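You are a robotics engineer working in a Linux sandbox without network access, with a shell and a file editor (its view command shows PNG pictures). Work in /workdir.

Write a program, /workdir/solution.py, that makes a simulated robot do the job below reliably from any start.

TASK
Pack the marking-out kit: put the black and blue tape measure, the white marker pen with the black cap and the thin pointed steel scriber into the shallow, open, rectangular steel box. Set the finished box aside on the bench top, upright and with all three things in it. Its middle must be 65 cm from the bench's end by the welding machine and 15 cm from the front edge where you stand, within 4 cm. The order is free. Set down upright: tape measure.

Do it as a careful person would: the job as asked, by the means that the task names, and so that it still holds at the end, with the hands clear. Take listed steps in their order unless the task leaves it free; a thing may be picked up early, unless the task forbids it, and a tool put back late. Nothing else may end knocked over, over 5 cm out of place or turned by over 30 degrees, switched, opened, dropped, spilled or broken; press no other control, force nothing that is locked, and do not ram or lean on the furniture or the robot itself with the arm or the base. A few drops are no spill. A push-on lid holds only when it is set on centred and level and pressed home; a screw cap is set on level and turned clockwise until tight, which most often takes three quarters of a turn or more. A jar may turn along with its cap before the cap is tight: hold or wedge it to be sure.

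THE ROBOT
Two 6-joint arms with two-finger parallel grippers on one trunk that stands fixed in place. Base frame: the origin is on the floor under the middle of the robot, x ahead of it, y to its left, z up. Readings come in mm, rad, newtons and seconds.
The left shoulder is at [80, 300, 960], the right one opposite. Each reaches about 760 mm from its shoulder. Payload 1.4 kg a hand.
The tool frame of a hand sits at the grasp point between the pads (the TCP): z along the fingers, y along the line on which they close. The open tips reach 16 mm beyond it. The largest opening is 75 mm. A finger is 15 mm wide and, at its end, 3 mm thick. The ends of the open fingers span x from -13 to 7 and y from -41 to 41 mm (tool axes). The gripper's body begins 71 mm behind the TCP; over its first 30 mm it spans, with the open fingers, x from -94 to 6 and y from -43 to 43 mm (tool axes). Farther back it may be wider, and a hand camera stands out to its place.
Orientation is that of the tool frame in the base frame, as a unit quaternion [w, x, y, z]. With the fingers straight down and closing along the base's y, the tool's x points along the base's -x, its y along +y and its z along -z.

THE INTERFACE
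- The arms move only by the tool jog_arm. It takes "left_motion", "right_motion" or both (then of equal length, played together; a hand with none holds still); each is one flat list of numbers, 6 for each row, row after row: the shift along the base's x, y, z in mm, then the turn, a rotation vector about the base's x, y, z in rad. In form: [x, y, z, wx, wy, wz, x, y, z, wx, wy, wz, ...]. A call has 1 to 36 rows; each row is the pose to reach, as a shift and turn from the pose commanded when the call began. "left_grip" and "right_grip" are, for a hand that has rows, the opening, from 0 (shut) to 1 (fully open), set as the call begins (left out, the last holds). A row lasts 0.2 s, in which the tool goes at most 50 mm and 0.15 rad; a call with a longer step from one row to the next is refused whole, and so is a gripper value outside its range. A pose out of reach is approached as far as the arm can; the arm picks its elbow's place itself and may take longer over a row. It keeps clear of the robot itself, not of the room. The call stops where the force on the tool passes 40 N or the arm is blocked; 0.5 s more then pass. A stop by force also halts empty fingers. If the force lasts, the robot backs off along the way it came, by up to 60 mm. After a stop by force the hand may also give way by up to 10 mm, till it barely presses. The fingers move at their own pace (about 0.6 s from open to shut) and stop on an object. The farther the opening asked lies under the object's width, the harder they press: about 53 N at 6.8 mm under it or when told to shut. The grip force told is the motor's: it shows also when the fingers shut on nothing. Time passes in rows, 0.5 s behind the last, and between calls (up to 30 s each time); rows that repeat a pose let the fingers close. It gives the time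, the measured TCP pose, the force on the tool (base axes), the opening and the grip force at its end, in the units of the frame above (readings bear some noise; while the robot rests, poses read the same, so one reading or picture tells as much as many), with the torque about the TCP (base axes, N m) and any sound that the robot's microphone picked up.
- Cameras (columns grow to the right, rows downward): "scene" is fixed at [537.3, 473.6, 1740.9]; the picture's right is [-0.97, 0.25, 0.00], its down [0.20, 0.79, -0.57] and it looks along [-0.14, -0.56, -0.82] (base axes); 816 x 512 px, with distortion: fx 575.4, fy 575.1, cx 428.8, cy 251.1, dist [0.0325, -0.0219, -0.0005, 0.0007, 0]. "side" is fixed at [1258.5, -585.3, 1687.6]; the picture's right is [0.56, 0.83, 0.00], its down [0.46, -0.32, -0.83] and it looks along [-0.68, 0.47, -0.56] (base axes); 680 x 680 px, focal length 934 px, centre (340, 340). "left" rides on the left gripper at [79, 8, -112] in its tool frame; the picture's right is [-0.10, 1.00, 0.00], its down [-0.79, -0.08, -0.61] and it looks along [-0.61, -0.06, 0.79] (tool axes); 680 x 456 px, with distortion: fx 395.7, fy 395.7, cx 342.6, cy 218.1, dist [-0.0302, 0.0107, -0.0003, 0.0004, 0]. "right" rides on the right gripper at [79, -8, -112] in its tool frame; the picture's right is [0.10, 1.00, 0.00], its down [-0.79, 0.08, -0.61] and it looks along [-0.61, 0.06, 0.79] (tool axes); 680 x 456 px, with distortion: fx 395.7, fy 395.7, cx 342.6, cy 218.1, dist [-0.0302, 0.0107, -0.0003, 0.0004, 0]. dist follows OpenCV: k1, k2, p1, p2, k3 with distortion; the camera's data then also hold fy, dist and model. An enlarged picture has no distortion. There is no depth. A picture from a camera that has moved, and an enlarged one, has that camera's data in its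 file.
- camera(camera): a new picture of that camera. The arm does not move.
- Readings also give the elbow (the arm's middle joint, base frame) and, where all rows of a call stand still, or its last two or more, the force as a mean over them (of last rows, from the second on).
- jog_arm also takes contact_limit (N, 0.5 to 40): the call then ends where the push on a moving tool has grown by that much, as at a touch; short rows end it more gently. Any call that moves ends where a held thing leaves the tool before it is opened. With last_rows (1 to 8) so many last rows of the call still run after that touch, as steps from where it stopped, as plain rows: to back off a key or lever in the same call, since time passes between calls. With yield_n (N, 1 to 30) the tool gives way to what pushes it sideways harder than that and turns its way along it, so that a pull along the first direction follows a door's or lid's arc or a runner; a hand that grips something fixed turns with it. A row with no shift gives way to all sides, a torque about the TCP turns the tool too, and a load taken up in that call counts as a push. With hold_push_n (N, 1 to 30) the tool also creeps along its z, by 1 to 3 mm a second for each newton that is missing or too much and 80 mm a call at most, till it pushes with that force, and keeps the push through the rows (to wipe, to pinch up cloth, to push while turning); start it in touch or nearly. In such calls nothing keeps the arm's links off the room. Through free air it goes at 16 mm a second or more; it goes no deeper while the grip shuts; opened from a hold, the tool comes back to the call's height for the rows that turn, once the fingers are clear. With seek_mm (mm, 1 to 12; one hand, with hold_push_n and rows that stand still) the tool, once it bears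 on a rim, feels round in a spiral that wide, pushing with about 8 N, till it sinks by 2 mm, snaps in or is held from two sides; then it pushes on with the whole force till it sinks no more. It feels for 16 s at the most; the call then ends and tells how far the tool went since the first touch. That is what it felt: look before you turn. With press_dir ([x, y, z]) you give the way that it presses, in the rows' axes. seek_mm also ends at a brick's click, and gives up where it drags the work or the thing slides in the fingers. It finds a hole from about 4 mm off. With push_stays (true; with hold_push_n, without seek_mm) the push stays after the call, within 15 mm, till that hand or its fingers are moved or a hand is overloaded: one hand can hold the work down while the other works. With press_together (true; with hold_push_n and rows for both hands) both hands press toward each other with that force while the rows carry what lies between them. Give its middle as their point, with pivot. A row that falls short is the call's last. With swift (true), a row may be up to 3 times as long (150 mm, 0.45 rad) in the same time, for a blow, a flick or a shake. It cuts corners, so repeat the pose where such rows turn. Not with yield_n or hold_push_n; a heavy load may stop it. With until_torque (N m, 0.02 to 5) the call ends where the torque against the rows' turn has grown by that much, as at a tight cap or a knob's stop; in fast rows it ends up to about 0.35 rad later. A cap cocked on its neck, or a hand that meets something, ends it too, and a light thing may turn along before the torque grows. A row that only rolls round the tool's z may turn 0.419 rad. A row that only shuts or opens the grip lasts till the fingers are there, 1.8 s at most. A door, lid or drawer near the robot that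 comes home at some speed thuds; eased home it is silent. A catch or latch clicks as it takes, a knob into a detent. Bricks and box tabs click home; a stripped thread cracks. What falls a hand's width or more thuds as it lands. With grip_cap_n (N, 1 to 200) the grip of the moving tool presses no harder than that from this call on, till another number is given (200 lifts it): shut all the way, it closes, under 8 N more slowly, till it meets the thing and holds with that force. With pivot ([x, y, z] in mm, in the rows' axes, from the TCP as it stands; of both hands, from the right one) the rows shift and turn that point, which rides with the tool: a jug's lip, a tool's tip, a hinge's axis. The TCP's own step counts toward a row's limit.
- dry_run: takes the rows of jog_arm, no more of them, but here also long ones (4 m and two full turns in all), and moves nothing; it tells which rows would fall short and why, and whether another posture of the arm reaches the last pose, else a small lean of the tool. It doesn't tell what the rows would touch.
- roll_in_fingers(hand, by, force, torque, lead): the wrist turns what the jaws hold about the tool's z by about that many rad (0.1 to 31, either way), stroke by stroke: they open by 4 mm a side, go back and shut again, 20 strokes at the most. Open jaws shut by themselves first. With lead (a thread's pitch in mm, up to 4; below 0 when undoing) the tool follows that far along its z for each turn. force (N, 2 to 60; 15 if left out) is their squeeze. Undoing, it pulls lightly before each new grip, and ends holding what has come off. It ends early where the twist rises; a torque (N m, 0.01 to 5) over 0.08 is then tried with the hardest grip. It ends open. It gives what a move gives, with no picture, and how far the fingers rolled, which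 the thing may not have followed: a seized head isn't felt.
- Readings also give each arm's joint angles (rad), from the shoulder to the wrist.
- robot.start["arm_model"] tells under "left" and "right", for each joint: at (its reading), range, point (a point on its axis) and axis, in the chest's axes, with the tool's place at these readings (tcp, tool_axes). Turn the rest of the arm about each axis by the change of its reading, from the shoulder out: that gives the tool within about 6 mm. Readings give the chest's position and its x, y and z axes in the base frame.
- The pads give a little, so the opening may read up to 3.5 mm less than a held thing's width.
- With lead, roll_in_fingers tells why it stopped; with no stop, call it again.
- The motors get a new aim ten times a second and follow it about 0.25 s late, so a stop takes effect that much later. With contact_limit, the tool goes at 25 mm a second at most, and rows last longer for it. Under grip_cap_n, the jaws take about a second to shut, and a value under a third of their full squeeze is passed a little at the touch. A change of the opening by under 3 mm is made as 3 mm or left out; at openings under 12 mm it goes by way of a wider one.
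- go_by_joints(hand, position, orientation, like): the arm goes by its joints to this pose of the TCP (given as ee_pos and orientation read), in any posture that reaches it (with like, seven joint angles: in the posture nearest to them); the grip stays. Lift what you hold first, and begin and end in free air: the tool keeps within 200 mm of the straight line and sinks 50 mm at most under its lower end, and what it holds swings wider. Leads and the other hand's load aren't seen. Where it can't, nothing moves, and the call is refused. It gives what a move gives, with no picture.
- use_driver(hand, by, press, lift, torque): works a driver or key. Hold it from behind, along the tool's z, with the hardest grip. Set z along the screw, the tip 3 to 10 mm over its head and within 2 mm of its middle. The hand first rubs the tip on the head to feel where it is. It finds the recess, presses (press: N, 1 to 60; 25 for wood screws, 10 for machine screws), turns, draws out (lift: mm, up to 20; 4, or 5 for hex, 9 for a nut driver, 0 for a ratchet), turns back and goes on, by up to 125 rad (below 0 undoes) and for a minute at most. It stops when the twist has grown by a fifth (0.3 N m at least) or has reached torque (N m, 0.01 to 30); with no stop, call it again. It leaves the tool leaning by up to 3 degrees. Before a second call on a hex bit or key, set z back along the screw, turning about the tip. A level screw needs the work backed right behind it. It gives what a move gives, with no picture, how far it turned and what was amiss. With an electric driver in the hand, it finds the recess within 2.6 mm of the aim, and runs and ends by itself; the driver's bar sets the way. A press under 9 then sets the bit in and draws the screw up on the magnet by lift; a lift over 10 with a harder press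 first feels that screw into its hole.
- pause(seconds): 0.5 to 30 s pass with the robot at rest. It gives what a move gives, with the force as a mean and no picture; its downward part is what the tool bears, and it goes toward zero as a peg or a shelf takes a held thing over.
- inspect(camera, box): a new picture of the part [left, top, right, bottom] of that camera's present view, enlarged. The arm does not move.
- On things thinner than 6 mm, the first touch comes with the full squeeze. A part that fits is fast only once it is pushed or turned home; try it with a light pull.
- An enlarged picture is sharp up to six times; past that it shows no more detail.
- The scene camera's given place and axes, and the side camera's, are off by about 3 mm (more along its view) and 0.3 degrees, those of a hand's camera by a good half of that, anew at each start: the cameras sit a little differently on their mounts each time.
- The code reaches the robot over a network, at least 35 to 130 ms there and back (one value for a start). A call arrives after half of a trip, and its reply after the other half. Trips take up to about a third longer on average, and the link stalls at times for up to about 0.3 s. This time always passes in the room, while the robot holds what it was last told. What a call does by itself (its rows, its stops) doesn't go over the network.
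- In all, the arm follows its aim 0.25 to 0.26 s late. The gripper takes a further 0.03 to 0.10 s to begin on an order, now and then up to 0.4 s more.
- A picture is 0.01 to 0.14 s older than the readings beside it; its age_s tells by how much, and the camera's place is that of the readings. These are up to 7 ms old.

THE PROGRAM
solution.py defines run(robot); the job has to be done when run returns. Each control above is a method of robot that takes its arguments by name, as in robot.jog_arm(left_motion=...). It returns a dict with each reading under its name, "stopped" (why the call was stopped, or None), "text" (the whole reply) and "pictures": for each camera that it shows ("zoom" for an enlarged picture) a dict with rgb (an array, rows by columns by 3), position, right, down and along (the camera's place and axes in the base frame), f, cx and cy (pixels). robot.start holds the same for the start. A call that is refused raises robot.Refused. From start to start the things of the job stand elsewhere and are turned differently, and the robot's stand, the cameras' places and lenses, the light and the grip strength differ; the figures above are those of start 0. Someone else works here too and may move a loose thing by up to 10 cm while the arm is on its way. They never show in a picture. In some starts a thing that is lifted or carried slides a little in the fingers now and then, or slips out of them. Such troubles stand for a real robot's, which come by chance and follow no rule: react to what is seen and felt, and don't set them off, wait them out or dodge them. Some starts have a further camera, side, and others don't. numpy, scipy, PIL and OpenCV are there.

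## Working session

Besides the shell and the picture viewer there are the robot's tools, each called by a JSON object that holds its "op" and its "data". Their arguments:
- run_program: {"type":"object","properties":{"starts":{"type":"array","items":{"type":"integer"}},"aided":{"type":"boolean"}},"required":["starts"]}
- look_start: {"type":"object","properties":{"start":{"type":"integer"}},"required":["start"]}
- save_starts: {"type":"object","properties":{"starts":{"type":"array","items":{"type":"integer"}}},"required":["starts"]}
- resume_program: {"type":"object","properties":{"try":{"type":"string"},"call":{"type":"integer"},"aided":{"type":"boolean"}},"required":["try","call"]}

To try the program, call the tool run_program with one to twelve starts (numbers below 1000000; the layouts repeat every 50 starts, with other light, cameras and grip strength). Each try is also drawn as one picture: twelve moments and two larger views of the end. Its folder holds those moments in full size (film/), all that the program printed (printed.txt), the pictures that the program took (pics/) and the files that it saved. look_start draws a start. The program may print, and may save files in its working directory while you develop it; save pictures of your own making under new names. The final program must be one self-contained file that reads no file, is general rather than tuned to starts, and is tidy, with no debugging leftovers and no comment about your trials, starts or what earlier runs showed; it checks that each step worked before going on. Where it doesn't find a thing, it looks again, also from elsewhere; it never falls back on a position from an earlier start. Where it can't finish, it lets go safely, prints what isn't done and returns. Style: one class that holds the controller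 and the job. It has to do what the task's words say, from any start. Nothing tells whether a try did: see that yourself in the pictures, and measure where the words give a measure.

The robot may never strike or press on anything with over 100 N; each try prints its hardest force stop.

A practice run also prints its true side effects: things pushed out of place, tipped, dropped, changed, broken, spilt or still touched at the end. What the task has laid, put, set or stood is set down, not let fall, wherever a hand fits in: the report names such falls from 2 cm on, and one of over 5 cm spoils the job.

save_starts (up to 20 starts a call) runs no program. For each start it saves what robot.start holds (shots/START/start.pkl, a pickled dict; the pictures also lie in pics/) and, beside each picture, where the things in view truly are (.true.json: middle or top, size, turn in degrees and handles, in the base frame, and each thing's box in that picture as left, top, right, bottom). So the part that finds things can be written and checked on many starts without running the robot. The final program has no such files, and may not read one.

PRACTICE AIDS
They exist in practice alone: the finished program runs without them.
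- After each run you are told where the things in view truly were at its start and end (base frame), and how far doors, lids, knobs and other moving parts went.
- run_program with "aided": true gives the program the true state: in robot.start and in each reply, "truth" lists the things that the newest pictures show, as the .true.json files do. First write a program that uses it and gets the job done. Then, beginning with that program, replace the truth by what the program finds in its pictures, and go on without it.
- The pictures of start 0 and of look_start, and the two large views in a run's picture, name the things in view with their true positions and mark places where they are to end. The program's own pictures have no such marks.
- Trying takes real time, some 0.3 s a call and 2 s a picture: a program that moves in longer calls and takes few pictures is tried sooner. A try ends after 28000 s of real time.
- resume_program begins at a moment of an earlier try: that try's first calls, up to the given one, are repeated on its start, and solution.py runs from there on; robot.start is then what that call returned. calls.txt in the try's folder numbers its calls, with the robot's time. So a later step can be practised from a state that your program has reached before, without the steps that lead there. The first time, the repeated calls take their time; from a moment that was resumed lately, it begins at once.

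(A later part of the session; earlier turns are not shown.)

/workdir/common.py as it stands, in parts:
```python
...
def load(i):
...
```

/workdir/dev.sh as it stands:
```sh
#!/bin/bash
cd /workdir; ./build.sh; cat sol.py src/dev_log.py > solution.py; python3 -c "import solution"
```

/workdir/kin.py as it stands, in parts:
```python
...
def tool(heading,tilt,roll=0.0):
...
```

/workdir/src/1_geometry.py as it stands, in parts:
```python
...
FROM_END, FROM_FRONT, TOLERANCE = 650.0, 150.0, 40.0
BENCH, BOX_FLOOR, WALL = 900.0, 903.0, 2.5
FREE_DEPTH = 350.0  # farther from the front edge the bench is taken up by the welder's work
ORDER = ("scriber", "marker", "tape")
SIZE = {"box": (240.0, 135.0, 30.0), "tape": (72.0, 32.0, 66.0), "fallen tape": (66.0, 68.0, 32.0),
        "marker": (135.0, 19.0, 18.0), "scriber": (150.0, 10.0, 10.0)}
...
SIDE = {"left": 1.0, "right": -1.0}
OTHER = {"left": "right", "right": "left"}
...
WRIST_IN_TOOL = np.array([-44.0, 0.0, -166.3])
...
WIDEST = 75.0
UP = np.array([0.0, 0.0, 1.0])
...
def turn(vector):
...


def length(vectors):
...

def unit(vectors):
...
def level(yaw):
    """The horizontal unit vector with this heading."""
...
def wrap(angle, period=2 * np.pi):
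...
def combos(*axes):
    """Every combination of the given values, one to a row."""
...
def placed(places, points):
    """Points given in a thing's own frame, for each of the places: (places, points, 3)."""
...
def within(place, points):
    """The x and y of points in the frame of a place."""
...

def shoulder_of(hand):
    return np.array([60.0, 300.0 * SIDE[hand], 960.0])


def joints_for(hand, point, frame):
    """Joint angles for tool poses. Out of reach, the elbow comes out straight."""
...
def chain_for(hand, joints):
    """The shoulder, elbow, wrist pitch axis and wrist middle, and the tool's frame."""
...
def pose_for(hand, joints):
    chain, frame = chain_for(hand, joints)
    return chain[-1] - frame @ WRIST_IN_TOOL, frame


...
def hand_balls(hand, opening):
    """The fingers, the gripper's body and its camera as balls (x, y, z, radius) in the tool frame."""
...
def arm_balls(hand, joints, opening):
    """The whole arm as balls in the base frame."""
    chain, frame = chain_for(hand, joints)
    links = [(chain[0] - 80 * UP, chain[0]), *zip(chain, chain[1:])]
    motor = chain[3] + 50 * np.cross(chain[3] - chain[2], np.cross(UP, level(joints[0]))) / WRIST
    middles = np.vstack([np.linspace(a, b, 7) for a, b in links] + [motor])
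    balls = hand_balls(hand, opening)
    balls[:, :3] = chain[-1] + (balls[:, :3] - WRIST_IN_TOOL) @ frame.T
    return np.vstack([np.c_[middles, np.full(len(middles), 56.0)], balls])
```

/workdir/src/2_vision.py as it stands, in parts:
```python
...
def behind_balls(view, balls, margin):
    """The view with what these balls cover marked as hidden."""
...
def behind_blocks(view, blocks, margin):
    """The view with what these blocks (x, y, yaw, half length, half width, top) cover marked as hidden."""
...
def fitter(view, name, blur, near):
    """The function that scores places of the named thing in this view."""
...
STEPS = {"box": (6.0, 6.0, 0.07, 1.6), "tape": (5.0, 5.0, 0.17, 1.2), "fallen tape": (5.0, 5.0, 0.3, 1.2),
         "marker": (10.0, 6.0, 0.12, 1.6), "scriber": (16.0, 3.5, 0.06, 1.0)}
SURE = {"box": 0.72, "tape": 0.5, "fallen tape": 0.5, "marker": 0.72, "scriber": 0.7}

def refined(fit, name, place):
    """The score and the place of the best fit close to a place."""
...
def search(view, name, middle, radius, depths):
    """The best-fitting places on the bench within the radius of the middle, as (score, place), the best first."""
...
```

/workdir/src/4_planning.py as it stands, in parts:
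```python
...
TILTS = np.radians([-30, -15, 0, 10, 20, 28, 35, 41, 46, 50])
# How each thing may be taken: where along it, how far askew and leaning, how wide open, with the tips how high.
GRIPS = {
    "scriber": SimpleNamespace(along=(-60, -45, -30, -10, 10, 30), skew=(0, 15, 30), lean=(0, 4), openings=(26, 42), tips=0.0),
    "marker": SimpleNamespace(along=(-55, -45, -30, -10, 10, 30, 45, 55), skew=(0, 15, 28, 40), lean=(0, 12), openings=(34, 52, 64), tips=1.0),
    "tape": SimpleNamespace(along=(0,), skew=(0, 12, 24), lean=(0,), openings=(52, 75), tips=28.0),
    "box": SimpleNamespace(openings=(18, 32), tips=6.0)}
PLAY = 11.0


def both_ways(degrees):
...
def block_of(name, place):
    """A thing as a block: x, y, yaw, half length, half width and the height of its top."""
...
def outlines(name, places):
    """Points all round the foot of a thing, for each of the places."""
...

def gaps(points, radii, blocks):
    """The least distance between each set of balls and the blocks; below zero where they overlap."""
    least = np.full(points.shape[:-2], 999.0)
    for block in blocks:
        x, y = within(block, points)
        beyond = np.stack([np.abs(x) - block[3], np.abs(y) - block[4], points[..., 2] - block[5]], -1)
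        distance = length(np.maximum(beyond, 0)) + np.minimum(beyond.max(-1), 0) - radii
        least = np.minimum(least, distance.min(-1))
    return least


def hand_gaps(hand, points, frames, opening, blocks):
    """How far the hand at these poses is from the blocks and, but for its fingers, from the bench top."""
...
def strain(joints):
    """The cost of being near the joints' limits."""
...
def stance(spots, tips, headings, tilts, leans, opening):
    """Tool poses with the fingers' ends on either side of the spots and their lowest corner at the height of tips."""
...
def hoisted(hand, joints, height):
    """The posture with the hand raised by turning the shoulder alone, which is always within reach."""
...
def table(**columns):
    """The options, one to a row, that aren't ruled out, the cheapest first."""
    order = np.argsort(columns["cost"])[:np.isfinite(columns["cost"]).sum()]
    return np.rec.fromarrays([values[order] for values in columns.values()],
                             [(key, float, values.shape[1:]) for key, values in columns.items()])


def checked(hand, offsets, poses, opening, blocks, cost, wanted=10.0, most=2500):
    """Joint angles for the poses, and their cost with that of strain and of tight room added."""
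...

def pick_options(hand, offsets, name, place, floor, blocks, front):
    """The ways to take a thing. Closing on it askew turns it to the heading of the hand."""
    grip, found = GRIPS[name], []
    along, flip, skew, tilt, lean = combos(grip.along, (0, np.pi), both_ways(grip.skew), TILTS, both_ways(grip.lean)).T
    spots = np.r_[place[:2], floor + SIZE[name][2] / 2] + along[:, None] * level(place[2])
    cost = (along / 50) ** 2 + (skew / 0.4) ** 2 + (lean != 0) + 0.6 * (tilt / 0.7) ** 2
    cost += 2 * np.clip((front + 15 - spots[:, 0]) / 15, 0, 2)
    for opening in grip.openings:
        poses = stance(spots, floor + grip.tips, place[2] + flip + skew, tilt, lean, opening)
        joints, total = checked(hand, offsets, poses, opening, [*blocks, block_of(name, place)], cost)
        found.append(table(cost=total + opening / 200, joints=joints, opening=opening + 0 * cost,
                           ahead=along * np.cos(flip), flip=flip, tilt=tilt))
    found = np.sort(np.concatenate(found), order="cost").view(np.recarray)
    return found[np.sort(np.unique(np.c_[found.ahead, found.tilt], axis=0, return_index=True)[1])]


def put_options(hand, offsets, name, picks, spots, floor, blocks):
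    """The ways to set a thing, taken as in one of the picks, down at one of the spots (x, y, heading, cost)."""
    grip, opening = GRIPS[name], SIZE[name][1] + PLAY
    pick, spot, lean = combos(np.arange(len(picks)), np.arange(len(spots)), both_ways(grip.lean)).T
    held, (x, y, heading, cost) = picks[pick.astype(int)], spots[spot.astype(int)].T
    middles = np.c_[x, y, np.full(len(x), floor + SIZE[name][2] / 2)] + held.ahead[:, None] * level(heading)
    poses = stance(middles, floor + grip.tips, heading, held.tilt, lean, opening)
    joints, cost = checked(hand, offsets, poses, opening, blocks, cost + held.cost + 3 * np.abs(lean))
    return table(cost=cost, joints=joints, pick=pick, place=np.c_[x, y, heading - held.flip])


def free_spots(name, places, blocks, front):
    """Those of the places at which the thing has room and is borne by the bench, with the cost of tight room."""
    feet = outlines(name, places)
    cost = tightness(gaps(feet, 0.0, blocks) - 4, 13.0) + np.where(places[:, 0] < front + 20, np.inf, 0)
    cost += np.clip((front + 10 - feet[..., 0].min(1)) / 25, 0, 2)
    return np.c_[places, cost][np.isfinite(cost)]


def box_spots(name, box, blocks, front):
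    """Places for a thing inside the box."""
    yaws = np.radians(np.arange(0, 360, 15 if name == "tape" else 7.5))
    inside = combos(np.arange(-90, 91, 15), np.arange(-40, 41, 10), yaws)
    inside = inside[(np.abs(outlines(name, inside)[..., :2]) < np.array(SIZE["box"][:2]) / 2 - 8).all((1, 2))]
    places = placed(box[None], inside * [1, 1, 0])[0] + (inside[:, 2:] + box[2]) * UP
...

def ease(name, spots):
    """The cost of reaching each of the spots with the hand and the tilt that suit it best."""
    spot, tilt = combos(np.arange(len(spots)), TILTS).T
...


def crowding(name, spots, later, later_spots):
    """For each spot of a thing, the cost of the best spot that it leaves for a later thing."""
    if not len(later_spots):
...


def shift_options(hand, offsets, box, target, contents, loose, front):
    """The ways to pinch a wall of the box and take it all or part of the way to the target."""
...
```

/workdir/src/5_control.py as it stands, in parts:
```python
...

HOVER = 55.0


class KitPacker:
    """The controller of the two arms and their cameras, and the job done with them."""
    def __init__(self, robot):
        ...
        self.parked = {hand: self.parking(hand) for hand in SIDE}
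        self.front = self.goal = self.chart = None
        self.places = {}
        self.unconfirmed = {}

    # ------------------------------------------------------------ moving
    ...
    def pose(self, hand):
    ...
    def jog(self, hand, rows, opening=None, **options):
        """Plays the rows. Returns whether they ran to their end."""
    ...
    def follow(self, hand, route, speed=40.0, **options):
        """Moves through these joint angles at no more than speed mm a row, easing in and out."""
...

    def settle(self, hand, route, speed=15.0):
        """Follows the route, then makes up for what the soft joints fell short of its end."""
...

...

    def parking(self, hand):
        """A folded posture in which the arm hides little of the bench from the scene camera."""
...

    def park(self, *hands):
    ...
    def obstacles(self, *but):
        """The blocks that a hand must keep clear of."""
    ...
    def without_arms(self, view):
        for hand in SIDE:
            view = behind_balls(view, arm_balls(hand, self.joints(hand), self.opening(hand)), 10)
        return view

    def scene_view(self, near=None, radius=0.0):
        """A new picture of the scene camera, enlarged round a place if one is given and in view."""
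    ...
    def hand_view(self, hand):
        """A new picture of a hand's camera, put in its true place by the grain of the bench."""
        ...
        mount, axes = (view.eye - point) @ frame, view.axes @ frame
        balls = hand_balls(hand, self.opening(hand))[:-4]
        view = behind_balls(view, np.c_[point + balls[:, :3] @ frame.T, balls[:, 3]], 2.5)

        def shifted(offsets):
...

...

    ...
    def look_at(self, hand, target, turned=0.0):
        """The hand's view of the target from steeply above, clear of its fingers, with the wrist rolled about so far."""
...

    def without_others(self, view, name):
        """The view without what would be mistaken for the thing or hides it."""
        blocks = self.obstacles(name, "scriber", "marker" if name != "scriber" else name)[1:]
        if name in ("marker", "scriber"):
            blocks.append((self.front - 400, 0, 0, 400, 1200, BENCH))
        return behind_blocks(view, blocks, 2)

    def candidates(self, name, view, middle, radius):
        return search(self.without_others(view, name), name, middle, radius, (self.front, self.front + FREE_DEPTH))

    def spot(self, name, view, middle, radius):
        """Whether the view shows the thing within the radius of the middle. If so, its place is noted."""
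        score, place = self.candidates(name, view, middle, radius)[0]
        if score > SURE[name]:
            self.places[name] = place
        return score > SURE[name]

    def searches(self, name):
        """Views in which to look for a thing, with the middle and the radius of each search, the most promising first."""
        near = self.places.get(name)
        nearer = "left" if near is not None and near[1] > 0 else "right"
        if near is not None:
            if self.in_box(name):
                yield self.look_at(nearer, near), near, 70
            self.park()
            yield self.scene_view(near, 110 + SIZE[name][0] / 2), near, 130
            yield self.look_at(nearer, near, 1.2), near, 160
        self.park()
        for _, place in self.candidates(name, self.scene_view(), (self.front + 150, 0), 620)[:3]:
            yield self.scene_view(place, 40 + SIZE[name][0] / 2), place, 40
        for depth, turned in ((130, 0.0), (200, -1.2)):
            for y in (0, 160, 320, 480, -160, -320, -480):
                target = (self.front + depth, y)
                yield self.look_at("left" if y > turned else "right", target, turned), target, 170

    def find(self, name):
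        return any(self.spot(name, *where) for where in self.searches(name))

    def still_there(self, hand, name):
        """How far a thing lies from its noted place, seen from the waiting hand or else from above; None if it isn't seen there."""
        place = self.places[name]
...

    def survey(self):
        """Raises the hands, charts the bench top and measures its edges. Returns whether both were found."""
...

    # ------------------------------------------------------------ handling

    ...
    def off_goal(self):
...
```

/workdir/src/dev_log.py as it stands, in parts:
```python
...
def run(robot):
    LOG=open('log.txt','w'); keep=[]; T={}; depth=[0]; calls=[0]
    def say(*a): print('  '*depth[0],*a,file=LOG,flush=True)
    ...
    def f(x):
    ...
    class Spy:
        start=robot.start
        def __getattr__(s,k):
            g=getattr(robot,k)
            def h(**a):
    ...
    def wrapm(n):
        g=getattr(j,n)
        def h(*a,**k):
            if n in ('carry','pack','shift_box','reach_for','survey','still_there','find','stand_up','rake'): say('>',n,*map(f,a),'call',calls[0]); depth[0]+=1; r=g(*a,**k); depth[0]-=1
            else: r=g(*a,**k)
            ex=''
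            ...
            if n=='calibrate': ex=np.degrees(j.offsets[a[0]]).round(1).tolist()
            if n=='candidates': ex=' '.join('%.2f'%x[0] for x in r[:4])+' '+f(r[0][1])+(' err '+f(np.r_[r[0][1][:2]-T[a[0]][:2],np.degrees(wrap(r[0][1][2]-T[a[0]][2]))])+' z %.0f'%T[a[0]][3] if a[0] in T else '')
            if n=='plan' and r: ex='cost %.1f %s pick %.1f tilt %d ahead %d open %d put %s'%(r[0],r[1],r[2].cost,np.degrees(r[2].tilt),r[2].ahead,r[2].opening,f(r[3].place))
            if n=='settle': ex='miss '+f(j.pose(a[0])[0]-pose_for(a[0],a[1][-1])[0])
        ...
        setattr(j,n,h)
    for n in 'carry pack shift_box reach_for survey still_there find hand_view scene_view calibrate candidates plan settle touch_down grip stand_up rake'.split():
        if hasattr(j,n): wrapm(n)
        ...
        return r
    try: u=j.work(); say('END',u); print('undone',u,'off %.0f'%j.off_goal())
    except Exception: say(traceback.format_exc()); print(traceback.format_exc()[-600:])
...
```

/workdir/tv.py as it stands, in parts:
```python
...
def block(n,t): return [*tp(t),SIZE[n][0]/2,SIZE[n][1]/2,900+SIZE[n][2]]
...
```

View /workdir/runs/011_start7/film.png

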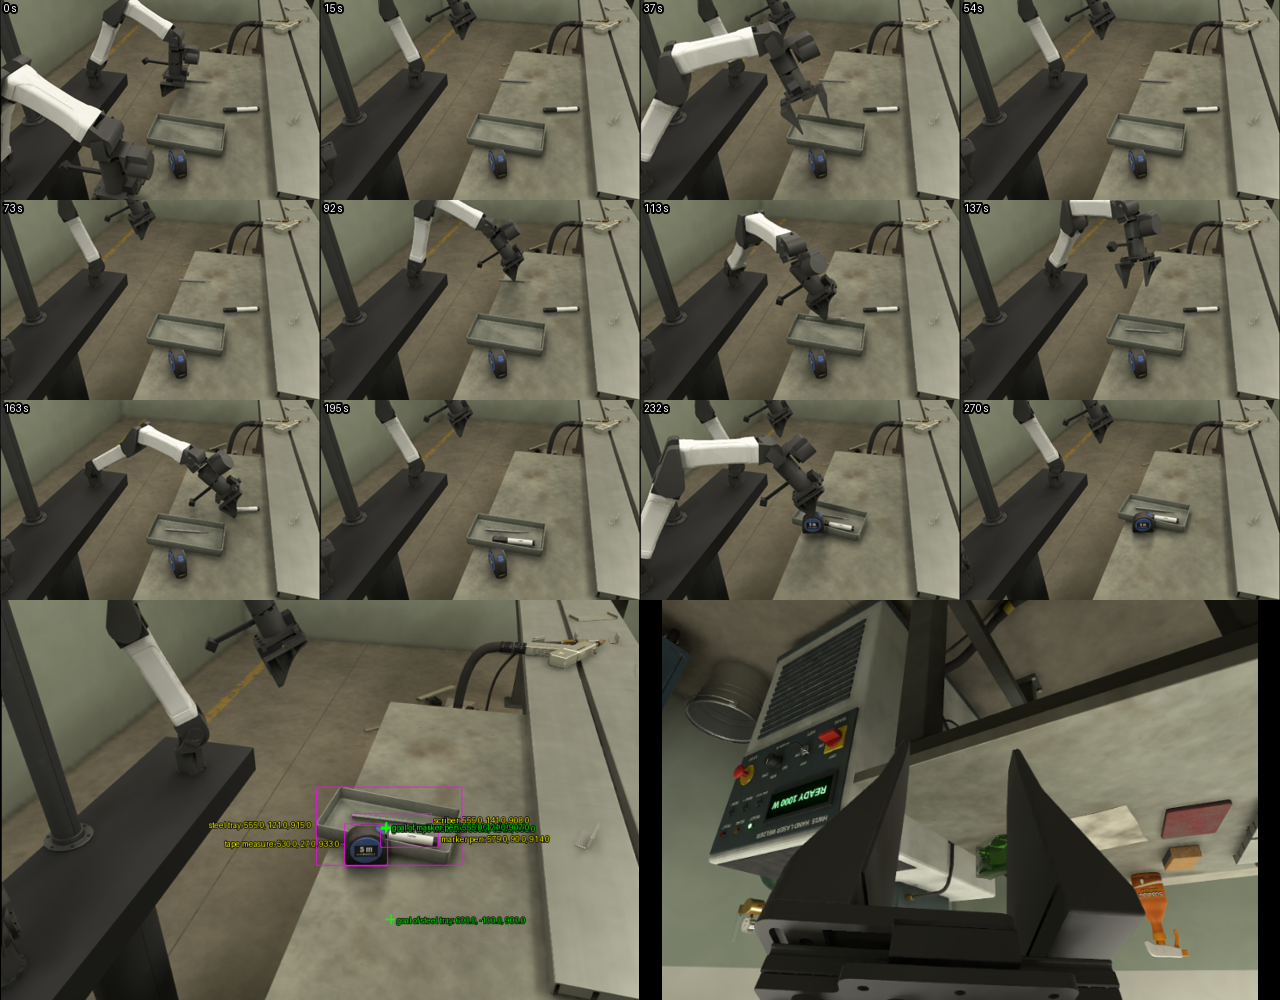

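```bash
cd /workdir; cp -r src src_bak1; python3 - <<'EOF'
import re
def sub(path, old, new, n=1):
    s=open(path).read()
    assert s.count(old)>=1, (path, old)
    assert n!=1 or s.count(old)==1, (path, old, s.count(old))
    open(path,'w').write(s.replace(old,new))

g='src/1_geometry.py'
sub(g,'''def shoulder_of(hand):''','''def forms_of(name):
    """The names of the ways in which a thing may stand or lie."""
    return ("tape", "fallen tape") if name.endswith("tape") else (name,)


def in_base(balls, point, frame):
    """Balls (x, y, z, radius) of the tool frame, at a pose of the tool."""
    return np.c_[point + balls[:, :3] @ frame.T, balls[:, 3]]


def shoulder_of(hand):''')
sub(g,'''    balls = hand_balls(hand, opening)
    balls[:, :3] = chain[-1] + (balls[:, :3] - WRIST_IN_TOOL) @ frame.T
    return np.vstack([np.c_[middles, np.full(len(middles), 56.0)], balls])''','''    return np.vstack([np.c_[middles, np.full(len(middles), 56.0)], in_base(hand_balls(hand, opening), *pose_for(hand, joints))])''')
sub(g,'''    chain, frame = chain_for(hand, joints)
    links = [(chain[0] - 80''','''    chain = chain_for(hand, joints)[0]
    links = [(chain[0] - 80''')

v='src/2_vision.py'
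sub(v,'"tape": 0.5, "fallen tape": 0.5,','"tape": 0.7, "fallen tape": 0.7,')

p='src/4_planning.py'
sub(p,'''# How each thing may be taken: where along it, how far askew and leaning, how wide open, with the tips how high.
GRIPS = {
    "scriber": SimpleNamespace(along=(-60, -45, -30, -10, 10, 30), skew=(0, 15, 30), lean=(0, 4), openings=(26, 42), tips=0.0),
    "marker": SimpleNamespace(along=(-55, -45, -30, -10, 10, 30, 45, 55), skew=(0, 15, 28, 40), lean=(0, 12), openings=(34, 52, 64), tips=1.0),
    "tape": SimpleNamespace(along=(0,), skew=(0, 12, 24), lean=(0,), openings=(52, 75), tips=28.0),
    "box": SimpleNamespace(openings=(18, 32), tips=6.0)}
PLAY = 11.0
''','''PLAY = 11.0  # how much wider than a thing the fingers open to let go of it


def grasp(openings, tips, along=(0,), skew=(0,), lean=(0,), run_ups=(0,)):
    """How a thing may be taken: how wide open, with the tips how high, where along it, how many degrees
    askew and leaning, and after sliding in along it from how far."""
    return SimpleNamespace(openings=openings, tips=tips, along=along, skew=skew, lean=lean, run_ups=run_ups)


GRIPS = {"scriber": grasp((26, 42), 0.0, (-60, -45, -30, -10, 10, 30), (0, 15, 30), (0, 4)),
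         "marker": grasp((34, 52, 64), 1.0, (-55, -45, -30, -10, 10, 30, 45, 55), (0, 15, 28, 40), (0, 12)),
         "tape": grasp((52, 75), 28.0, skew=(0, 12, 24)),
         "fallen tape": grasp((75,), 6.0, along=(6,), run_ups=(0, 20, 40)),
         "box": grasp((18, 32), 6.0)}
''')
sub(p,'''def gaps(points, radii, blocks):''','''def load_balls(name, place, floor, point, frame):
    """A thing that stands at the place, as balls in the frame of a tool at this pose."""
    radius = min(SIZE[name]) / 2
    grid = combos(*(np.linspace(radius - size / 2, size / 2 - radius, int(size / radius) - 1) for size in SIZE[name]))
    middles = placed(place[None], grid + (floor + SIZE[name][2] / 2) * UP)[0]
    return np.c_[(middles - point) @ frame, np.full(len(grid), 1.2 * radius)]


def gaps(points, radii, blocks):''')
s=open(p).read()
a=s.index('def pick_options'); b=s.index('def free_spots')
s=s[:a]+'''def pick_options(hand, offsets, name, place, floor, blocks, front):
    """The ways to take a thing. Closing on it askew turns it to the heading of the hand."""
    grip, found = GRIPS[name], []
    along, flip, skew, tilt, lean, run_up = combos(grip.along, (0, np.pi), both_ways(grip.skew), TILTS, both_ways(grip.lean), grip.run_ups).T
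    spots = np.r_[place[:2], floor + SIZE[name][2] / 2] + along[:, None] * level(place[2])
    cost = (along / 50) ** 2 + (skew / 0.4) ** 2 + (lean != 0) + 0.6 * (tilt / 0.7) ** 2 + (run_up.max() - run_up) / 10
    cost += 2 * np.clip((front + 15 - spots[:, 0]) / 15, 0, 2)
    for opening in grip.openings:
        points, frames = stance(spots, floor + grip.tips, place[2] + flip + skew, tilt, lean, opening)
        joints, total = checked(hand, offsets, (points, frames), opening, [*blocks, block_of(name, place)], cost)
        if run_up.any():
            joints, total = checked(hand, offsets, (points - run_up[:, None] * level(place[2]), frames), opening, blocks, total)
        found.append(table(cost=total + opening / 200, joints=joints, opening=opening, run_up=run_up, ahead=along * np.cos(flip),
                           flip=flip, tilt=tilt, tips=grip.tips, width=SIZE[name][1]))
    found = np.sort(np.concatenate(found), order="cost").view(np.recarray)
    return found[np.sort(np.unique(np.c_[found.ahead, found.tilt], axis=0, return_index=True)[1])][:30]


def righting(picks):
    """The picks of a fallen tape from which a quarter turn stands it up, as they hold it after that turn."""
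    picks = picks.copy()
    wanted = picks.tilt - np.cos(picks.flip) * np.pi / 2
    picks.tilt = np.clip(wanted, np.radians(-41), np.radians(53))
    picks.cost += ((wanted - picks.tilt) / 0.1) ** 2
    picks.ahead, picks.flip, picks.tips = 0.0, np.pi / 2, 19.0
    return picks[np.abs(wanted - picks.tilt) < 0.16]


def put_options(hand, offsets, name, picks, spots, floor, blocks):
    """The ways to set a thing, taken as in one of the picks, down at one of the spots (x, y, yaw, cost)."""
    opening = min(picks.width[0] + PLAY, WIDEST)
    pick, spot, lean = combos(np.arange(len(picks)), np.arange(len(spots)), both_ways(GRIPS[name].lean)).T
    held, (x, y, yaw, cost) = picks[pick.astype(int)], spots[spot.astype(int)].T
    middles = np.c_[x, y, np.full(len(x), floor + SIZE[name][2] / 2)] + held.ahead[:, None] * level(yaw + held.flip)
    poses = stance(middles, floor + held.tips, yaw + held.flip, held.tilt, lean, opening)
    joints, cost = checked(hand, offsets, poses, opening, blocks, cost + held.cost + 3 * np.abs(lean))
    return table(cost=cost, joints=joints, pick=pick, place=np.c_[x, y, yaw])


'''+s[b:]
a=s.index('def ease'); b=s.index('def crowding')
s=s[:a]+'''def ease(name, spots, hands=SIDE, tilts=TILTS):
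    """The cost of reaching each of the spots with the one of these hands and tilts that suits it best."""
    spot, tilt = combos(np.arange(len(spots)), tilts).T
    x, y, heading = spots[spot.astype(int), :3].T
    poses = stance(np.c_[x, y, BENCH + 0 * x], BENCH + GRIPS[name].tips, heading, tilt, 0.0, 0.0)
    cost = np.min([strain(joints_for(hand, *poses)) for hand in hands], 0) + 0.6 * (tilt / 0.7) ** 2
    return cost.reshape(len(spots), -1).min(1)


def bench_spots(name, near, hand, blocks, front):
    """Roomy places on the bench top, the cheaper the nearer they are and the more ways the hand has to take the thing there."""
    places = combos(np.arange(front + 45, front + 260, 30), np.arange(-480, 481, 40), np.radians(np.arange(0, 360, 20)))
    spots = free_spots(name, places, [(*block[:3], block[3] + 35, block[4] + 35, block[5]) for block in blocks], front)
    spots[:, 3] += length(spots[:, :2] - near[:2]) / 300
    for tilt in TILTS[[4, 6, 8]]:
        spots[:, 3] += np.minimum(ease(name, spots, [hand], [tilt]), 4)
    return spots


'''+s[b:]
s=s.replace('''    order = np.argsort(columns["cost"])[:np.isfinite(columns["cost"]).sum()]
''','''    cost = columns["cost"]
    columns = {key: values if np.ndim(values) else np.full(len(cost), values) for key, values in columns.items()}
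    order = np.argsort(cost)[:np.isfinite(cost).sum()]
''')
open(p,'w').write(s)

c='src/5_control.py'
sub(c,'''        self.front = self.goal = self.chart = None
        self.places = {}
        self.unconfirmed = {}
''','''        self.loads = {hand: NO_LOAD for hand in SIDE}
        self.front = self.goal = self.chart = None
        self.places = {}
        self.unconfirmed = {}
        self.handled = False
        self.done = dict.fromkeys((*ORDER, "box"), False)
''')
sub(c,'''HOVER = 55.0
''','''HOVER = 55.0
NO_LOAD = np.zeros((0, 4))
''')
s=open(c).read()
a=s.index('    def settle('); b=s.index('    def parking')
s=s[:a]+'''    def settle(self, hand, route, speed=15.0, **options):
        """Follows the route, then makes up for what the soft joints fell short of its end. Returns whether it got there."""
        miss = np.inf
        for _ in range(4):
            if not self.follow(hand, route, speed, **options):
                return False
            route, before, miss = route[-1:], miss, length(self.pose(hand)[0] - pose_for(hand, route[-1])[0])
            if miss > max(7.0, 0.8 * before):
                return False
            if miss < 2 and np.abs(self.joints(hand) - route[0]).max() < 0.02:
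                break
        return True

    def touch_down(self, hand):
        """Sinks gently till the hand bears on something. Returns the height of the hand then."""
        self.jog(hand, np.zeros((18, 6)), hold_push_n=4, press_dir=[0, 0, -1])
        return self.pose(hand)[0][2]

    def grip(self, hand, opening):
        return self.jog(hand, np.zeros((5, 6)), opening)

    def lift(self, hand, height):
        return self.follow(hand, [hoisted(hand, self.joints(hand), height)], 14.0)

    def travel(self, hand, goal, speed=40.0, opening=None):
        """Moves to a posture, with the hand and its load passing over all that lies on the bench."""
        start, blocks = self.joints(hand), self.obstacles()
        lows = np.vstack([(0, 0, 16, 0), self.loads[hand]])
        for height in (0, 15, 30, 50, 80, 120, 170):
            route = [hoisted(hand, start, height), hoisted(hand, goal, height), goal]
            points, frames = pose_for(hand, np.linspace(*route[:2], 25))
            middles = points[:, None] + lows[:, :3] @ frames.transpose(0, 2, 1)
            room = np.minimum(hand_gaps(hand, points, frames, opening or self.opening(hand), blocks), gaps(middles, lows[:, 3], blocks))
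            if room.min() > 12 and (middles[..., 2] - lows[:, 3]).min() > BENCH + 35:
                break
        return self.follow(hand, route, speed, opening=opening)

'''+s[b:]
s=s.replace('''            view = behind_balls(view, arm_balls(hand, self.joints(hand), self.opening(hand)), 10)
''','''            balls = [arm_balls(hand, self.joints(hand), self.opening(hand)), in_base(self.loads[hand], *self.pose(hand))]
            view = behind_balls(view, np.vstack(balls), 10)
''')
s=s.replace('''        balls = hand_balls(hand, self.opening(hand))[:-4]
        view = behind_balls(view, np.c_[point + balls[:, :3] @ frame.T, balls[:, 3]], 2.5)
''','''        balls = np.vstack([hand_balls(hand, self.opening(hand))[:-4], self.loads[hand]])
        view = behind_balls(view, in_base(balls, point, frame), 2.5)
''')
a=s.index('    def without_others('); b=s.index('    def survey')
s=s[:a]+'''    def without_others(self, view, name):
        """The view without what would be mistaken for the thing or hides it."""
        blocks = self.obstacles(*forms_of(name), "scriber", "marker" if name != "scriber" else name)[1:]
        if name in ("marker", "scriber"):
            blocks.append((self.front - 400, 0, 0, 400, 1200, BENCH))
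        return behind_blocks(view, blocks, 2)

    def candidates(self, name, view, middle, radius):
        """The places at which a thing fits best, as (score, form, place), the best first."""
        view, depths = self.without_others(view, name), (self.front, self.front + FREE_DEPTH)
        found = [(score, form, place) for form in forms_of(name) for score, place in search(view, form, middle, radius, depths)]
        return sorted(found, key=lambda candidate: -candidate[0])

    def form_of(self, name):
        return next((form for form in forms_of(name) if form in self.places), name)

    def as_noted(self, name, place):
        if name not in self.places:
            return False
        along, across = within(self.places[name], place)
        return abs(along) < 20 and abs(across) < 9 and abs(wrap(place[2] - self.places[name][2], np.pi)) * SIZE[name][0] < 20

    def note(self, name, place):
        """Notes where a thing is. The box takes its contents along."""
        if name == "box" and name in self.places:
            before = self.places[name]
            place = np.r_[place[:2], before[2] + wrap(place[2] - before[2], np.pi)]
            for thing in self.contents():
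                inside = np.r_[within(before, self.places[thing]), self.places[thing][2] - before[2]]
                self.places[thing] = placed(place[None], inside[None])[0, 0] + place[2] * UP
        self.places.pop(self.form_of(name), None)
        self.places[name] = place

    def spot(self, name, view, middle, radius):
        """Whether the view shows the thing, in one clear form, within the radius of the middle. If so, its place is noted."""
        found = self.candidates(name, view, middle, radius)
        for score, form, place in found:
            rival = max([other[0] for other in found if other[1] != form], default=0)
            if score > max(SURE[form] - 0.1 * self.as_noted(form, place), rival + 0.05):
                self.note(form, place)
                return True
        return False

    def searches(self, name):
        """Views in which to look for a thing, with the middle and the radius of each search, the most promising first."""
        near = self.places.get(self.form_of(name))
        if near is not None:
            nearer = "left" if near[1] > 0 else "right"
            if self.in_box(self.form_of(name)):
                yield self.look_at(nearer, near), near, 70
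            self.park()
            yield self.scene_view(near, 110 + SIZE[name][0] / 2), near, 130
            yield self.look_at(nearer, near, 1.2), near, 160
            yield self.look_at(nearer, near, -1.2), near, 160
        self.park()
        for _, _, place in self.candidates(name, self.scene_view(), (self.front + 150, 0), 620)[:3]:
            yield self.scene_view(place, 40 + SIZE[name][0] / 2), place, 40
        for depth, turned in ((130, 0.0), (200, -1.2)):
            for y in (0, 160, 320, 480, -160, -320, -480):
                target = (self.front + depth, y)
                yield self.look_at("left" if y > turned else "right", target, turned), target, 170

    def find(self, name):
        return any(self.spot(name, *where) for where in self.searches(name))

    def still_there(self, hand, name):
        """How far a thing lies from its noted place, seen from the waiting hand or else from above; None if it isn't seen there.
        A place that the arm hides is trusted once the thing has been found there anew."""
        place = self.places[name]
        for look in (lambda: self.hand_view(hand), lambda: self.scene_view(place, 30 + SIZE[name][0] / 2)):
            score, seen = refined(fitter(self.without_others(look(), name), name, STEPS[name][3] / 2, place), name, place)
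            if score > SURE[name] - 0.1 and self.as_noted(name, seen):
                return seen - place
        doubted = self.unconfirmed.pop(name, None)
        if doubted is not None and length(doubted[:2] - place[:2]) < 8:
            return np.zeros(3)
        self.unconfirmed[name] = place
        return None

    def in_box(self, name):
        if name == "box" or name not in self.places or "box" not in self.places:
            return False
        x, y = within(self.places["box"], outlines(name, self.places[name][None]))
        return bool(np.abs(x).max() < SIZE["box"][0] / 2 + 6 and np.abs(y).max() < SIZE["box"][1] / 2 + 6)

    def contents(self):
        return [name for name in self.places if self.in_box(name)]

    def loose(self):
        return [name for name in self.places if name != "box" and not self.in_box(name)]

'''+s[b:]
a=s.index('    # ------------------------------------------------------------ handling')
s=s[:a]+'''    # ------------------------------------------------------------ choosing

    def spots_for(self, name, floor, near):
        """Places for a thing on the bench or in the box; there, with the cost of the room left for later things."""
        box, blocks = self.places["box"], self.obstacles(*forms_of(name))
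        if floor == BENCH:
            hand = "left" if (near if name == "fallen tape" else box)[1] > 0 else "right"
            return bench_spots(name, near, hand, [*blocks, block_of("box", box)], self.front)
        spots = box_spots(name, box, blocks, self.front)
        for later in ORDER[ORDER.index(name) + 1:]:
            if len(spots) and not self.in_box(later):
                spots[:, 3] += crowding(name, spots, later, box_spots(later, box, self.obstacles(name, later), self.front))
        return spots

    def plan(self, name, picks, floor, near):
        """The cheapest way, with one of each hand's picks, to set a thing down in the box or on the bench, or None."""
        plans, spots = [], self.spots_for(name, floor, near)
        for hand, options in picks.items():
            if len(options) and len(spots):
                puts = put_options(hand, self.offsets[hand], name, options, spots, floor, self.obstacles(*forms_of(name)))
                plans += [SimpleNamespace(name=name, hand=hand, pick=options[int(put.pick)], put=put, floor=floor,
                                          again={hand: options[[int(put.pick)]]}) for put in puts[:1]]
        return min(plans, key=lambda plan: plan.put.cost, default=None)

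    def choose(self, name):
        """The next move for a thing: into the box, or else onto the bench, stood up or where it is easier to take."""
        place, floor = self.places[name], BOX_FLOOR if self.in_box(name) else BENCH
        picks = {hand: pick_options(hand, self.offsets[hand], name, place, floor, self.obstacles(name), self.front) for hand in SIDE}
        if name == "fallen tape":
            best = self.plan("tape", {hand: righting(options) for hand, options in picks.items()}, BENCH, place)
        else:
            best = self.plan(name, picks, BOX_FLOOR, place)
        return best or self.plan(name, picks, BENCH, place)

    # ------------------------------------------------------------ handling

    def reach_for(self, hand, name, joints, opening):
        """Brings the open hand to just over a grasp, if the thing is still there. Returns the grasp as last seen, or None."""
        self.handled = True
        point, frame = pose_for(hand, joints)
        for back in (70, 35, 0):
            waiting = hoisted(hand, joints_for(hand, point - back * frame[:, 2] * [1, 1, 0], frame), HOVER + (name == "tape") * 15)
            way = np.linspace(waiting, hoisted(hand, joints, 14.0), 6)
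            others = self.obstacles(*["fallen tape"] * (name == "fallen tape"))
            if np.isfinite(strain(way)).all() and hand_gaps(hand, *pose_for(hand, way), opening, others).min() > 4:
                break
        self.park(OTHER[hand])
        change = self.still_there(hand, name) if self.travel(hand, waiting, opening=WIDEST) else None
        if change is None:
            return None
        lever = point - np.r_[self.places[name][:2], 0]
        across = unit(frame[:, 1] * [1, 1, 0])
        joints = joints_for(hand, point + across * ((change * [1, 1, 0] + change[2] * np.cross(UP, lever)) @ across), frame)
        if self.grip(hand, opening) and self.settle(hand, [waiting]) and self.settle(hand, [hoisted(hand, joints, 14.0)]):
            return joints
        self.lift(hand, HOVER)
        return None

    def holds(self, hand, width):
        return max(width - 8, 0.5) < self.opening(hand) < width + 5

    def withdraw(self, hand, opening):
        """Opens the hand and lifts it clear."""
        self.grip(hand, opening)
        self.loads[hand] = NO_LOAD
        self.lift(hand, HOVER + 10)

    def take(self, hand, name, pick):
        """Closes the hand on a thing. Returns whether it holds it."""
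        joints = self.reach_for(hand, name, pick.joints, pick.opening)
        if joints is None:
            return False
        point, frame = pose_for(hand, joints)
        reached = self.settle(hand, [joints]) if name.endswith("tape") else self.touch_down(hand) < point[2] + 11
        if reached and pick.run_up:
            reached = self.settle(hand, [joints_for(hand, point + pick.run_up * level(self.places[name][2]), frame)], 5.0)
        if reached and self.grip(hand, 0.0) and self.holds(hand, pick.width):
            return True
        self.withdraw(hand, pick.opening)
        return False

    def set_down(self, plan):
        """Takes the load to its place and lowers it. Returns whether it is borne there at the right height."""
        hand, joints = plan.hand, plan.put.joints
        above = hoisted(hand, joints, HOVER)
        if not (self.travel(hand, above, 25.0) and self.holds(hand, plan.pick.width)):
            return False
        if plan.floor == BOX_FLOOR and self.still_there(hand, "box") is None:
            return False
        if self.settle(hand, [above]):
            self.settle(hand, [hoisted(hand, joints, 14.0)], contact_limit=12)
        if not self.holds(hand, plan.pick.width):
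            return False
        if self.touch_down(hand) < pose_for(hand, joints)[0][2] + 18:
            return True
        self.lift(hand, HOVER - 20)
        return False

    def carry(self, name, plan):
        """Takes a thing and sets it down: as planned, or by a new plan if the box has moved or something is in the way."""
        hand, width = plan.hand, plan.pick.width
        if not self.take(hand, name, plan.pick):
            return
        origin, box = self.places.pop(name), self.places["box"]
        self.loads[hand] = load_balls(plan.name, plan.put.place, plan.floor, *pose_for(hand, plan.put.joints))
        self.lift(hand, HOVER)
        waiting = self.joints(hand)
        for again_in_box in (True, True, False, False):
            if not self.holds(hand, width):
                break
            if self.set_down(plan):
                self.places[plan.name] = plan.put.place
                return self.withdraw(hand, width + PLAY)
            if self.holds(hand, width) and self.travel(hand, waiting, 25.0):
                seen = self.spot("box", self.scene_view(box, 230), box, 130) or self.spot("box", self.hand_view(hand), box, 130)
                boxed = seen and again_in_box and plan.name in ORDER and self.plan(plan.name, plan.again, BOX_FLOOR, origin)
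                plan = boxed or self.plan(plan.name, plan.again, BENCH, origin) or plan
        self.places[plan.name] = np.r_[self.pose(hand)[0][:2], origin[2]]
        self.let_go(hand)

    def let_go(self, hand):
        """Opens the hand where it is, once whatever it holds is borne."""
        opening = self.opening(hand)
        if opening > 0.5:
            for _ in range(3):
                if self.pose(hand)[0][2] - self.touch_down(hand) < 30:
                    break
        self.withdraw(hand, max(opening + PLAY, 20.0))

    def shift_box(self):
        """Pinches a wall of the box and takes it toward its goal, just off the bench top. Returns whether there was a way to try."""
        inside, outside = ([block_of(name, self.places[name]) for name in names] for names in (self.contents(), self.loose()))
        plans = [(option, hand) for hand in SIDE
                 for option in shift_options(hand, self.offsets[hand], self.places["box"], self.goal, inside, outside, self.front)[:1]]
        if not plans:
            return False
        plan, hand = min(plans, key=lambda plan: plan[0].cost)
        joints = self.reach_for(hand, "box", plan.joints, plan.opening)
        if joints is not None:
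            if self.settle(hand, [joints]) and self.grip(hand, 0.0) and self.opening(hand) < WALL + 5:
                if self.follow(hand, hoisted(hand, np.vstack([joints, plan.route]), 6.0), 8.0):
                    self.settle(hand, plan.route[-1:], 6.0)
                    self.note("box", plan.place)
            self.withdraw(hand, plan.opening)
        return True

    # ------------------------------------------------------------ the job

    def pack(self, name):
        """Gets a thing into the box. Returns whether it was seen there, the tape upright."""
        relays = 0
        for _ in range(9):
            if not (self.find("box") and self.find(name)):
                return False
            if self.in_box(name):
                return True
            for other in set(self.loose()) - set(forms_of(name)):
                self.find(other)
            form = self.form_of(name)
            plan = self.choose(form)
            relays += plan is not None and plan.floor == BENCH and form == name
            if plan is None or relays > 2:
                return False
            self.carry(form, plan)
        return False

    def set_aside(self):
        """Gets the box to its goal. Returns whether it was seen there."""
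        for tries_left in range(5, -1, -1):
            if not self.find("box"):
                return False
            off = length(self.places["box"][:2] - self.goal)
            if off < 0.35 * TOLERANCE or not (tries_left and self.shift_box()):
                return off < TOLERANCE

    def work(self):
        """Goes over the job until a round finds nothing left that it can do."""
        if not (self.survey() and self.find("box")):
            return
        for name in reversed(ORDER):
            self.find(name)
        for _ in range(4):
            self.handled = False
            for name in ORDER:
                self.done[name] = self.pack(name)
            self.done["box"] = self.set_aside()
            if not self.handled:
                break

    def run(self):
        """Does the job, leaves the hands empty and clear, and tells what isn't done."""
        for step in (self.work, self.clear_away):
            try:
                step()
            except self.robot.Refused as refusal:
                print("A move was refused:", refusal)
        wording = {"box": "the box isn't at its place", "tape": "the tape measure isn't upright in the box"}
        undone = [wording.get(name, f"the {name} isn't in the box") for name, done in self.done.items() if not done]
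        print("Not done: " + "; ".join(undone) + "." if undone else "The kit is packed and set aside.")

    def clear_away(self):
        for hand in SIDE:
            if len(self.loads[hand]):
                self.let_go(hand)
        if self.front is not None:
            self.park()


def run(robot):
    KitPacker(robot).run()
'''
open(c,'w').write(s)

d='src/dev_log.py'
sub(d,"('carry','pack','shift_box','reach_for','survey','still_there','find','stand_up','rake')","('carry','pack','shift_box','reach_for','survey','still_there','find','set_aside','let_go')")
sub(d,"""' '.join('%.2f'%x[0] for x in r[:4])+' '+f(r[0][1])+(' err '+f(np.r_[r[0][1][:2]-T[a[0]][:2],np.degrees(wrap(r[0][1][2]-T[a[0]][2]))])+' z %.0f'%T[a[0]][3] if a[0] in T else '')""",
"""' '.join('%.2f%s'%(x[0],'f'*(x[1][0]=='f')) for x in r[:3])+(' rival %.2f'%max(x[0] for x in r if x[1]!=r[0][1]) if 'tape' in a[0] else '')+' '+f(r[0][2])+(' err '+f(np.r_[r[0][2][:2]-T[k0][:2],np.degrees(wrap(r[0][2][2]-T[k0][2],np.pi))].round())+' z%.0f'%T[k0][3] if (k0:=a[0].split()[-1]) in T else '')""")
sub(d,"""%(r[0],r[1],r[2].cost,np.degrees(r[2].tilt),r[2].ahead,r[2].opening,f(r[3].place))""","""%(r.put.cost,r.hand,r.pick.cost,np.degrees(r.pick.tilt),r.pick.ahead,r.pick.opening,f(r.put.place))
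            if n=='touch_down' and 'want' in W: r_=j.pose(a[0])[0]-W['want']; say('touch',f(r_),'F',f(np.array(j.readings[a[0]+'_ft_force']))); return r
            if n=='reach_for' and r is not None: W['want']=pose_for(a[0],r)[0]""")
sub(d,"""        def h(*a,**k):
            if n in ('carry'""","""        def h(*a,**k):
            if n=='set_down': W['want']=pose_for(a[0].hand,a[0].put.joints)[0]
            if n in ('carry'""")
sub(d,"depth=[0]; calls=[0]","depth=[0]; calls=[0]; W={}")
sub(d,"touch_down grip stand_up rake'","touch_down grip set_aside let_go set_down'")
sub(d,"""    try: u=j.work(); say('END',u); print('undone',u,'off %.0f'%j.off_goal())""","""    try: j.run(); say('END',j.done,'calls',calls[0])""")
sub(d,"        start=robot.start\n","        start=robot.start; Refused=robot.Refused\n")
EOF
./dev.sh && echo ok
```

```text
ok
```

```bash
cd /workdir; sed -n 1,12p tv.py | cut -c1-200; cat > p2.py <<'EOF'
from sol import *
from common import load
from multiprocessing import Pool
import sys,time
def tp(t): return np.r_[t['centre'][:2],np.radians(t['yaw'])]
def mk(i):
    s,T=load(i); j=KitPacker.__new__(KitPacker); j.front=T['edge']+10; j.goal=np.array([j.front+150,T['end']+650])
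    j.places={n:tp(T[n]) for n in ('box',)+ORDER}; j.offsets={h:np.zeros(6) for h in SIDE}
    return j
def free(j,n,p):
    o=outlines(n,p[None]); ob=[block_of(m,q) for m,q in j.places.items() if m!=n]
    return gaps(o,0.,ob)[0]>8 and o[...,0].min()>j.front+3 and o[...,0].max()<j.front+FREE_DEPTH and all(gaps(outlines(m,q[None]),0.,[block_of(n,p)])[0]>8 for m,q in j.places.items() if m!=n)
def pack(j,n,out):
    for _ in range(4):
        f=j.form_of(n)
        if j.in_box(n): return True
        p=j.choose(f)
        if p is None: out.append(f[0]+'NONE'+str(j.places[f].round(1))); return False
        out.append('%s%s%s%.0f'%(f[0],p.hand[0].upper(),'>' if p.floor>900 else '^' if p.name!=f else '~',p.put.cost))
        del j.places[f]; j.places[p.name]=p.put.place
    return j.in_box(n)
def one(a):
    i,mode,seed=a; j=mk(i); out=[]; rng=np.random.default_rng(i*100+seed); t0=time.time(); ok=True
    for n in ORDER:
        if mode=='fallen' and n=='tape':
            a=j.places.pop('tape')
            while True:
                p=np.r_[a[:2]+(j.places['box'][:2]-a[:2])*rng.uniform(0,.8)+rng.normal(0,25,2),rng.uniform(0,6.28)]
                if free(j,'fallen tape',p): break
            j.places['fallen tape']=p
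        if mode=='moved' and n==ORDER[seed%3] or mode=='box' and n=='scriber':
            m='box' if mode=='box' else n
            for _ in range(100):
                p=j.places[m]+np.r_[level(rng.uniform(0,6.28))[:2]*rng.uniform(50,100),rng.normal(0,.3)]
                if free(j,m,p): j.places[m]=p; break
        ok&=pack(j,n,out)
    for _ in range(4):
        if length(j.places['box'][:2]-j.goal)<14: break
        inside,outside=([block_of(n,j.places[n]) for n in names] for names in (j.contents(),j.loose()))
        P=[(o,h) for h in SIDE for o in shift_options(h,np.zeros(6),j.places['box'],j.goal,inside,outside,j.front)[:1]]
        if not P: out.append('bNONE'+str(j.places['box'].round(1))); ok=False; break
        o,h=min(P,key=lambda p:p[0].cost); out.append('b%s%.0f'%(h[0].upper(),o.cost)); j.note('box',o.place)
    return ok,'%2d %d '%(i,j.front)+' '.join(out)+' %.0fs'%(time.time()-t0)
if __name__=='__main__':
    with Pool(2) as p: R=p.map(one,[(i,sys.argv[1],s) for i in range(50) for s in range(int(sys.argv[2]))])
    print(sum(r[0] for r in R),len(R),'relays',sum('~' in r[1] for r in R))
    for ok,t in R:
        if not ok or len(sys.argv)>3: print('  ' if ok else 'XX',t)
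EOF
time OMP_NUM_THREADS=1 python3 p2.py fallen 1 all
```

```text
from common import load,np
import sol,sys,time
from sol import *
from multiprocessing import Pool
cv2.setNumThreads(1)
def read_pose(r,hand):
    q=r[hand+'_orientation']
    return np.array(r[hand+'_ee_pos'],float), Rotation.from_quat([q[1],q[2],q[3],q[0]]).as_matrix()
def tp(t): return np.array([t['centre'][0],t['centre'][1],np.radians(t['yaw'])])
def block(n,t): return [*tp(t),SIZE[n][0]/2,SIZE[n][1]/2,900+SIZE[n][2]]
def one(a):
    i,cam,name=a
41 50 relays 21
    0 360 sL>1 mL>2 fR^5 tR>1 bR2 3s
    1 360 sL>0 mR>3 fR^5 tR>1 bR1 3s
XX  2 460 sL>2 mL>3 fNONE[ 631.2 -144.7    2.4] bNONE[612.  -20.   -3.1] 3s
XX  3 360 sL>0 mL>4 fNONE[ 582.7 -164.2    5. ] bR13 bNONE[ 471.  -118.4    1.3] 3s
    4 360 sL>1 mL>3 fR~5 fR^6 tR>1 bR1 3s
    5 460 sL>3 mL>5 fL~8 fR^8 tL>3 bR2 3s
XX  6 460 sL>1 mL>2 fNONE[ 645.8 -181.6    5.5] bR7 bR5 bNONE[603.5 -77.3   3.6] 3s
    7 460 sL>1 mL>5 fR^6 tR>4 bR2 3s
    8 360 sL>0 mL>4 fR~4 fR^5 tR>1 bR1 3s
    9 360 sL>0 mR>2 fR^5 tR>1 bR1 3s
   10 360 sL>0 mL>3 fR^7 tL>3 bR2 3s
   11 460 sL>1 mL>7 fR^13 tR>2 bR2 3s
   12 360 sL>0 mR>3 fR^5 tR>1 bR1 3s
   13 360 sL>0 mL>2 fR~5 fR^6 tR>1 bR2 3s
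   14 360 sL>1 mL>2 fR^7 tR>3 bR1 3s
   15 360 sL>0 mL>1 fR^6 tR>1 bR1 3s
XX 16 460 sL>2 mL>3 fNONE[ 635.  -240.5    5.1] bR3 3s
XX 17 460 sL>1 mL>6 fNONE[ 607.6 -186.3    1.8] bR19 bNONE[ 5.608e+02 -8.600e+01  4.000e-01] 3s
   18 360 sL>1 mL>2 fR~7 fR^5 tR>1 bR2 3s
   19 310 sL>0 mL>1 fR~4 fR^5 tR>1 bR1 4s
XX 20 510 sL>3 mL>4 fR~16 fR~15 fR~15 fR~15 bR4 3s
   21 360 sL>1 mL>3 fR^5 tR>1 bR1 3s
   22 360 sL>1 mL>2 fR^5 tR>2 bR1 3s
   23 360 sL>1 mR>3 fR^6 tR>1 bR2 3s
   24 360 sL>1 mL>3 fR~4 fR^5 tR>3 bL2 3s
XX 25 510 sL>2 mL>6 fR~16 fR~15 fR~15 fR~15 bR3 3s
   26 360 sL>0 mL>1 fR^10 tR>1 bR1 3s
   27 360 sL>0 mL>3 fR^5 tR>4 bR2 3s
   28 360 sL>0 mL>3 fR~5 fR^7 tR>3 bR1 3s
   29 360 sR>1 mL>3 fR^5 tR>1 bR1 3s
   30 360 sL>1 mL>1 fR^5 tR>1 bR1 3s
   31 360 sL>1 mL>2 fR^7 tL>3 bR1 3s
   32 460 sL>1 mL>9 fR~6 fR^17 tR>3 bR2 3s
   33 460 sL>1 mL>3 fR~9 fR^15 tR>2 bR2 3s
   34 360 sL>1 mL>2 fR^8 tR>2 bR2 3s
XX 35 360 sL>0 mL>3 fNONE[ 576.7 -196.7    5.1] bL4 3s
   36 360 sL>0 mR>3 fR^10 tR>2 bR1 3s
   37 310 sL>0 mL>3 fR~4 fR^5 tR>3 bR2 3s
XX 38 360 sL>0 mL>2 fNONE[ 550.2 -185.7    2.8] bR11 bNONE[ 4.782e+02 -8.700e+01  3.000e-01] 3s
   39 460 sL>5 mL>4 fR^7 tR>2 bR2 3s
   40 360 sL>0 mR>2 fR~5 fR^7 tR>3 bR1 3s
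   41 360 sL>1 mL>1 fR~5 fR^6 tR>3 bR2 3s
   42 360 sL>1 mL>3 fR~4 fR^5 tR>3 bR1 4s
   43 360 sL>0 mR>5 fR^9 tR>1 bR1 3s
   44 360 sL>1 mL>1 fR~4 fR^6 tR>1 bR2 4s
   45 360 sL>0 mL>1 fR~5 fR^7 tR>1 bR1 4s
   46 360 sL>1 mL>3 fR~5 fR^6 tR>1 bR1 4s
   47 360 sL>0 mL>2 fR~4 fR^5 tR>1 bR2 3s
   48 360 sL>1 mR>2 fR~4 fR^6 tR>2 bR1 4s
   49 360 sL>0 mL>3 fR^6 tR>1 bR1 3s
real	1m28.297s
user	2m30.896s
sys	0m2.017s
```

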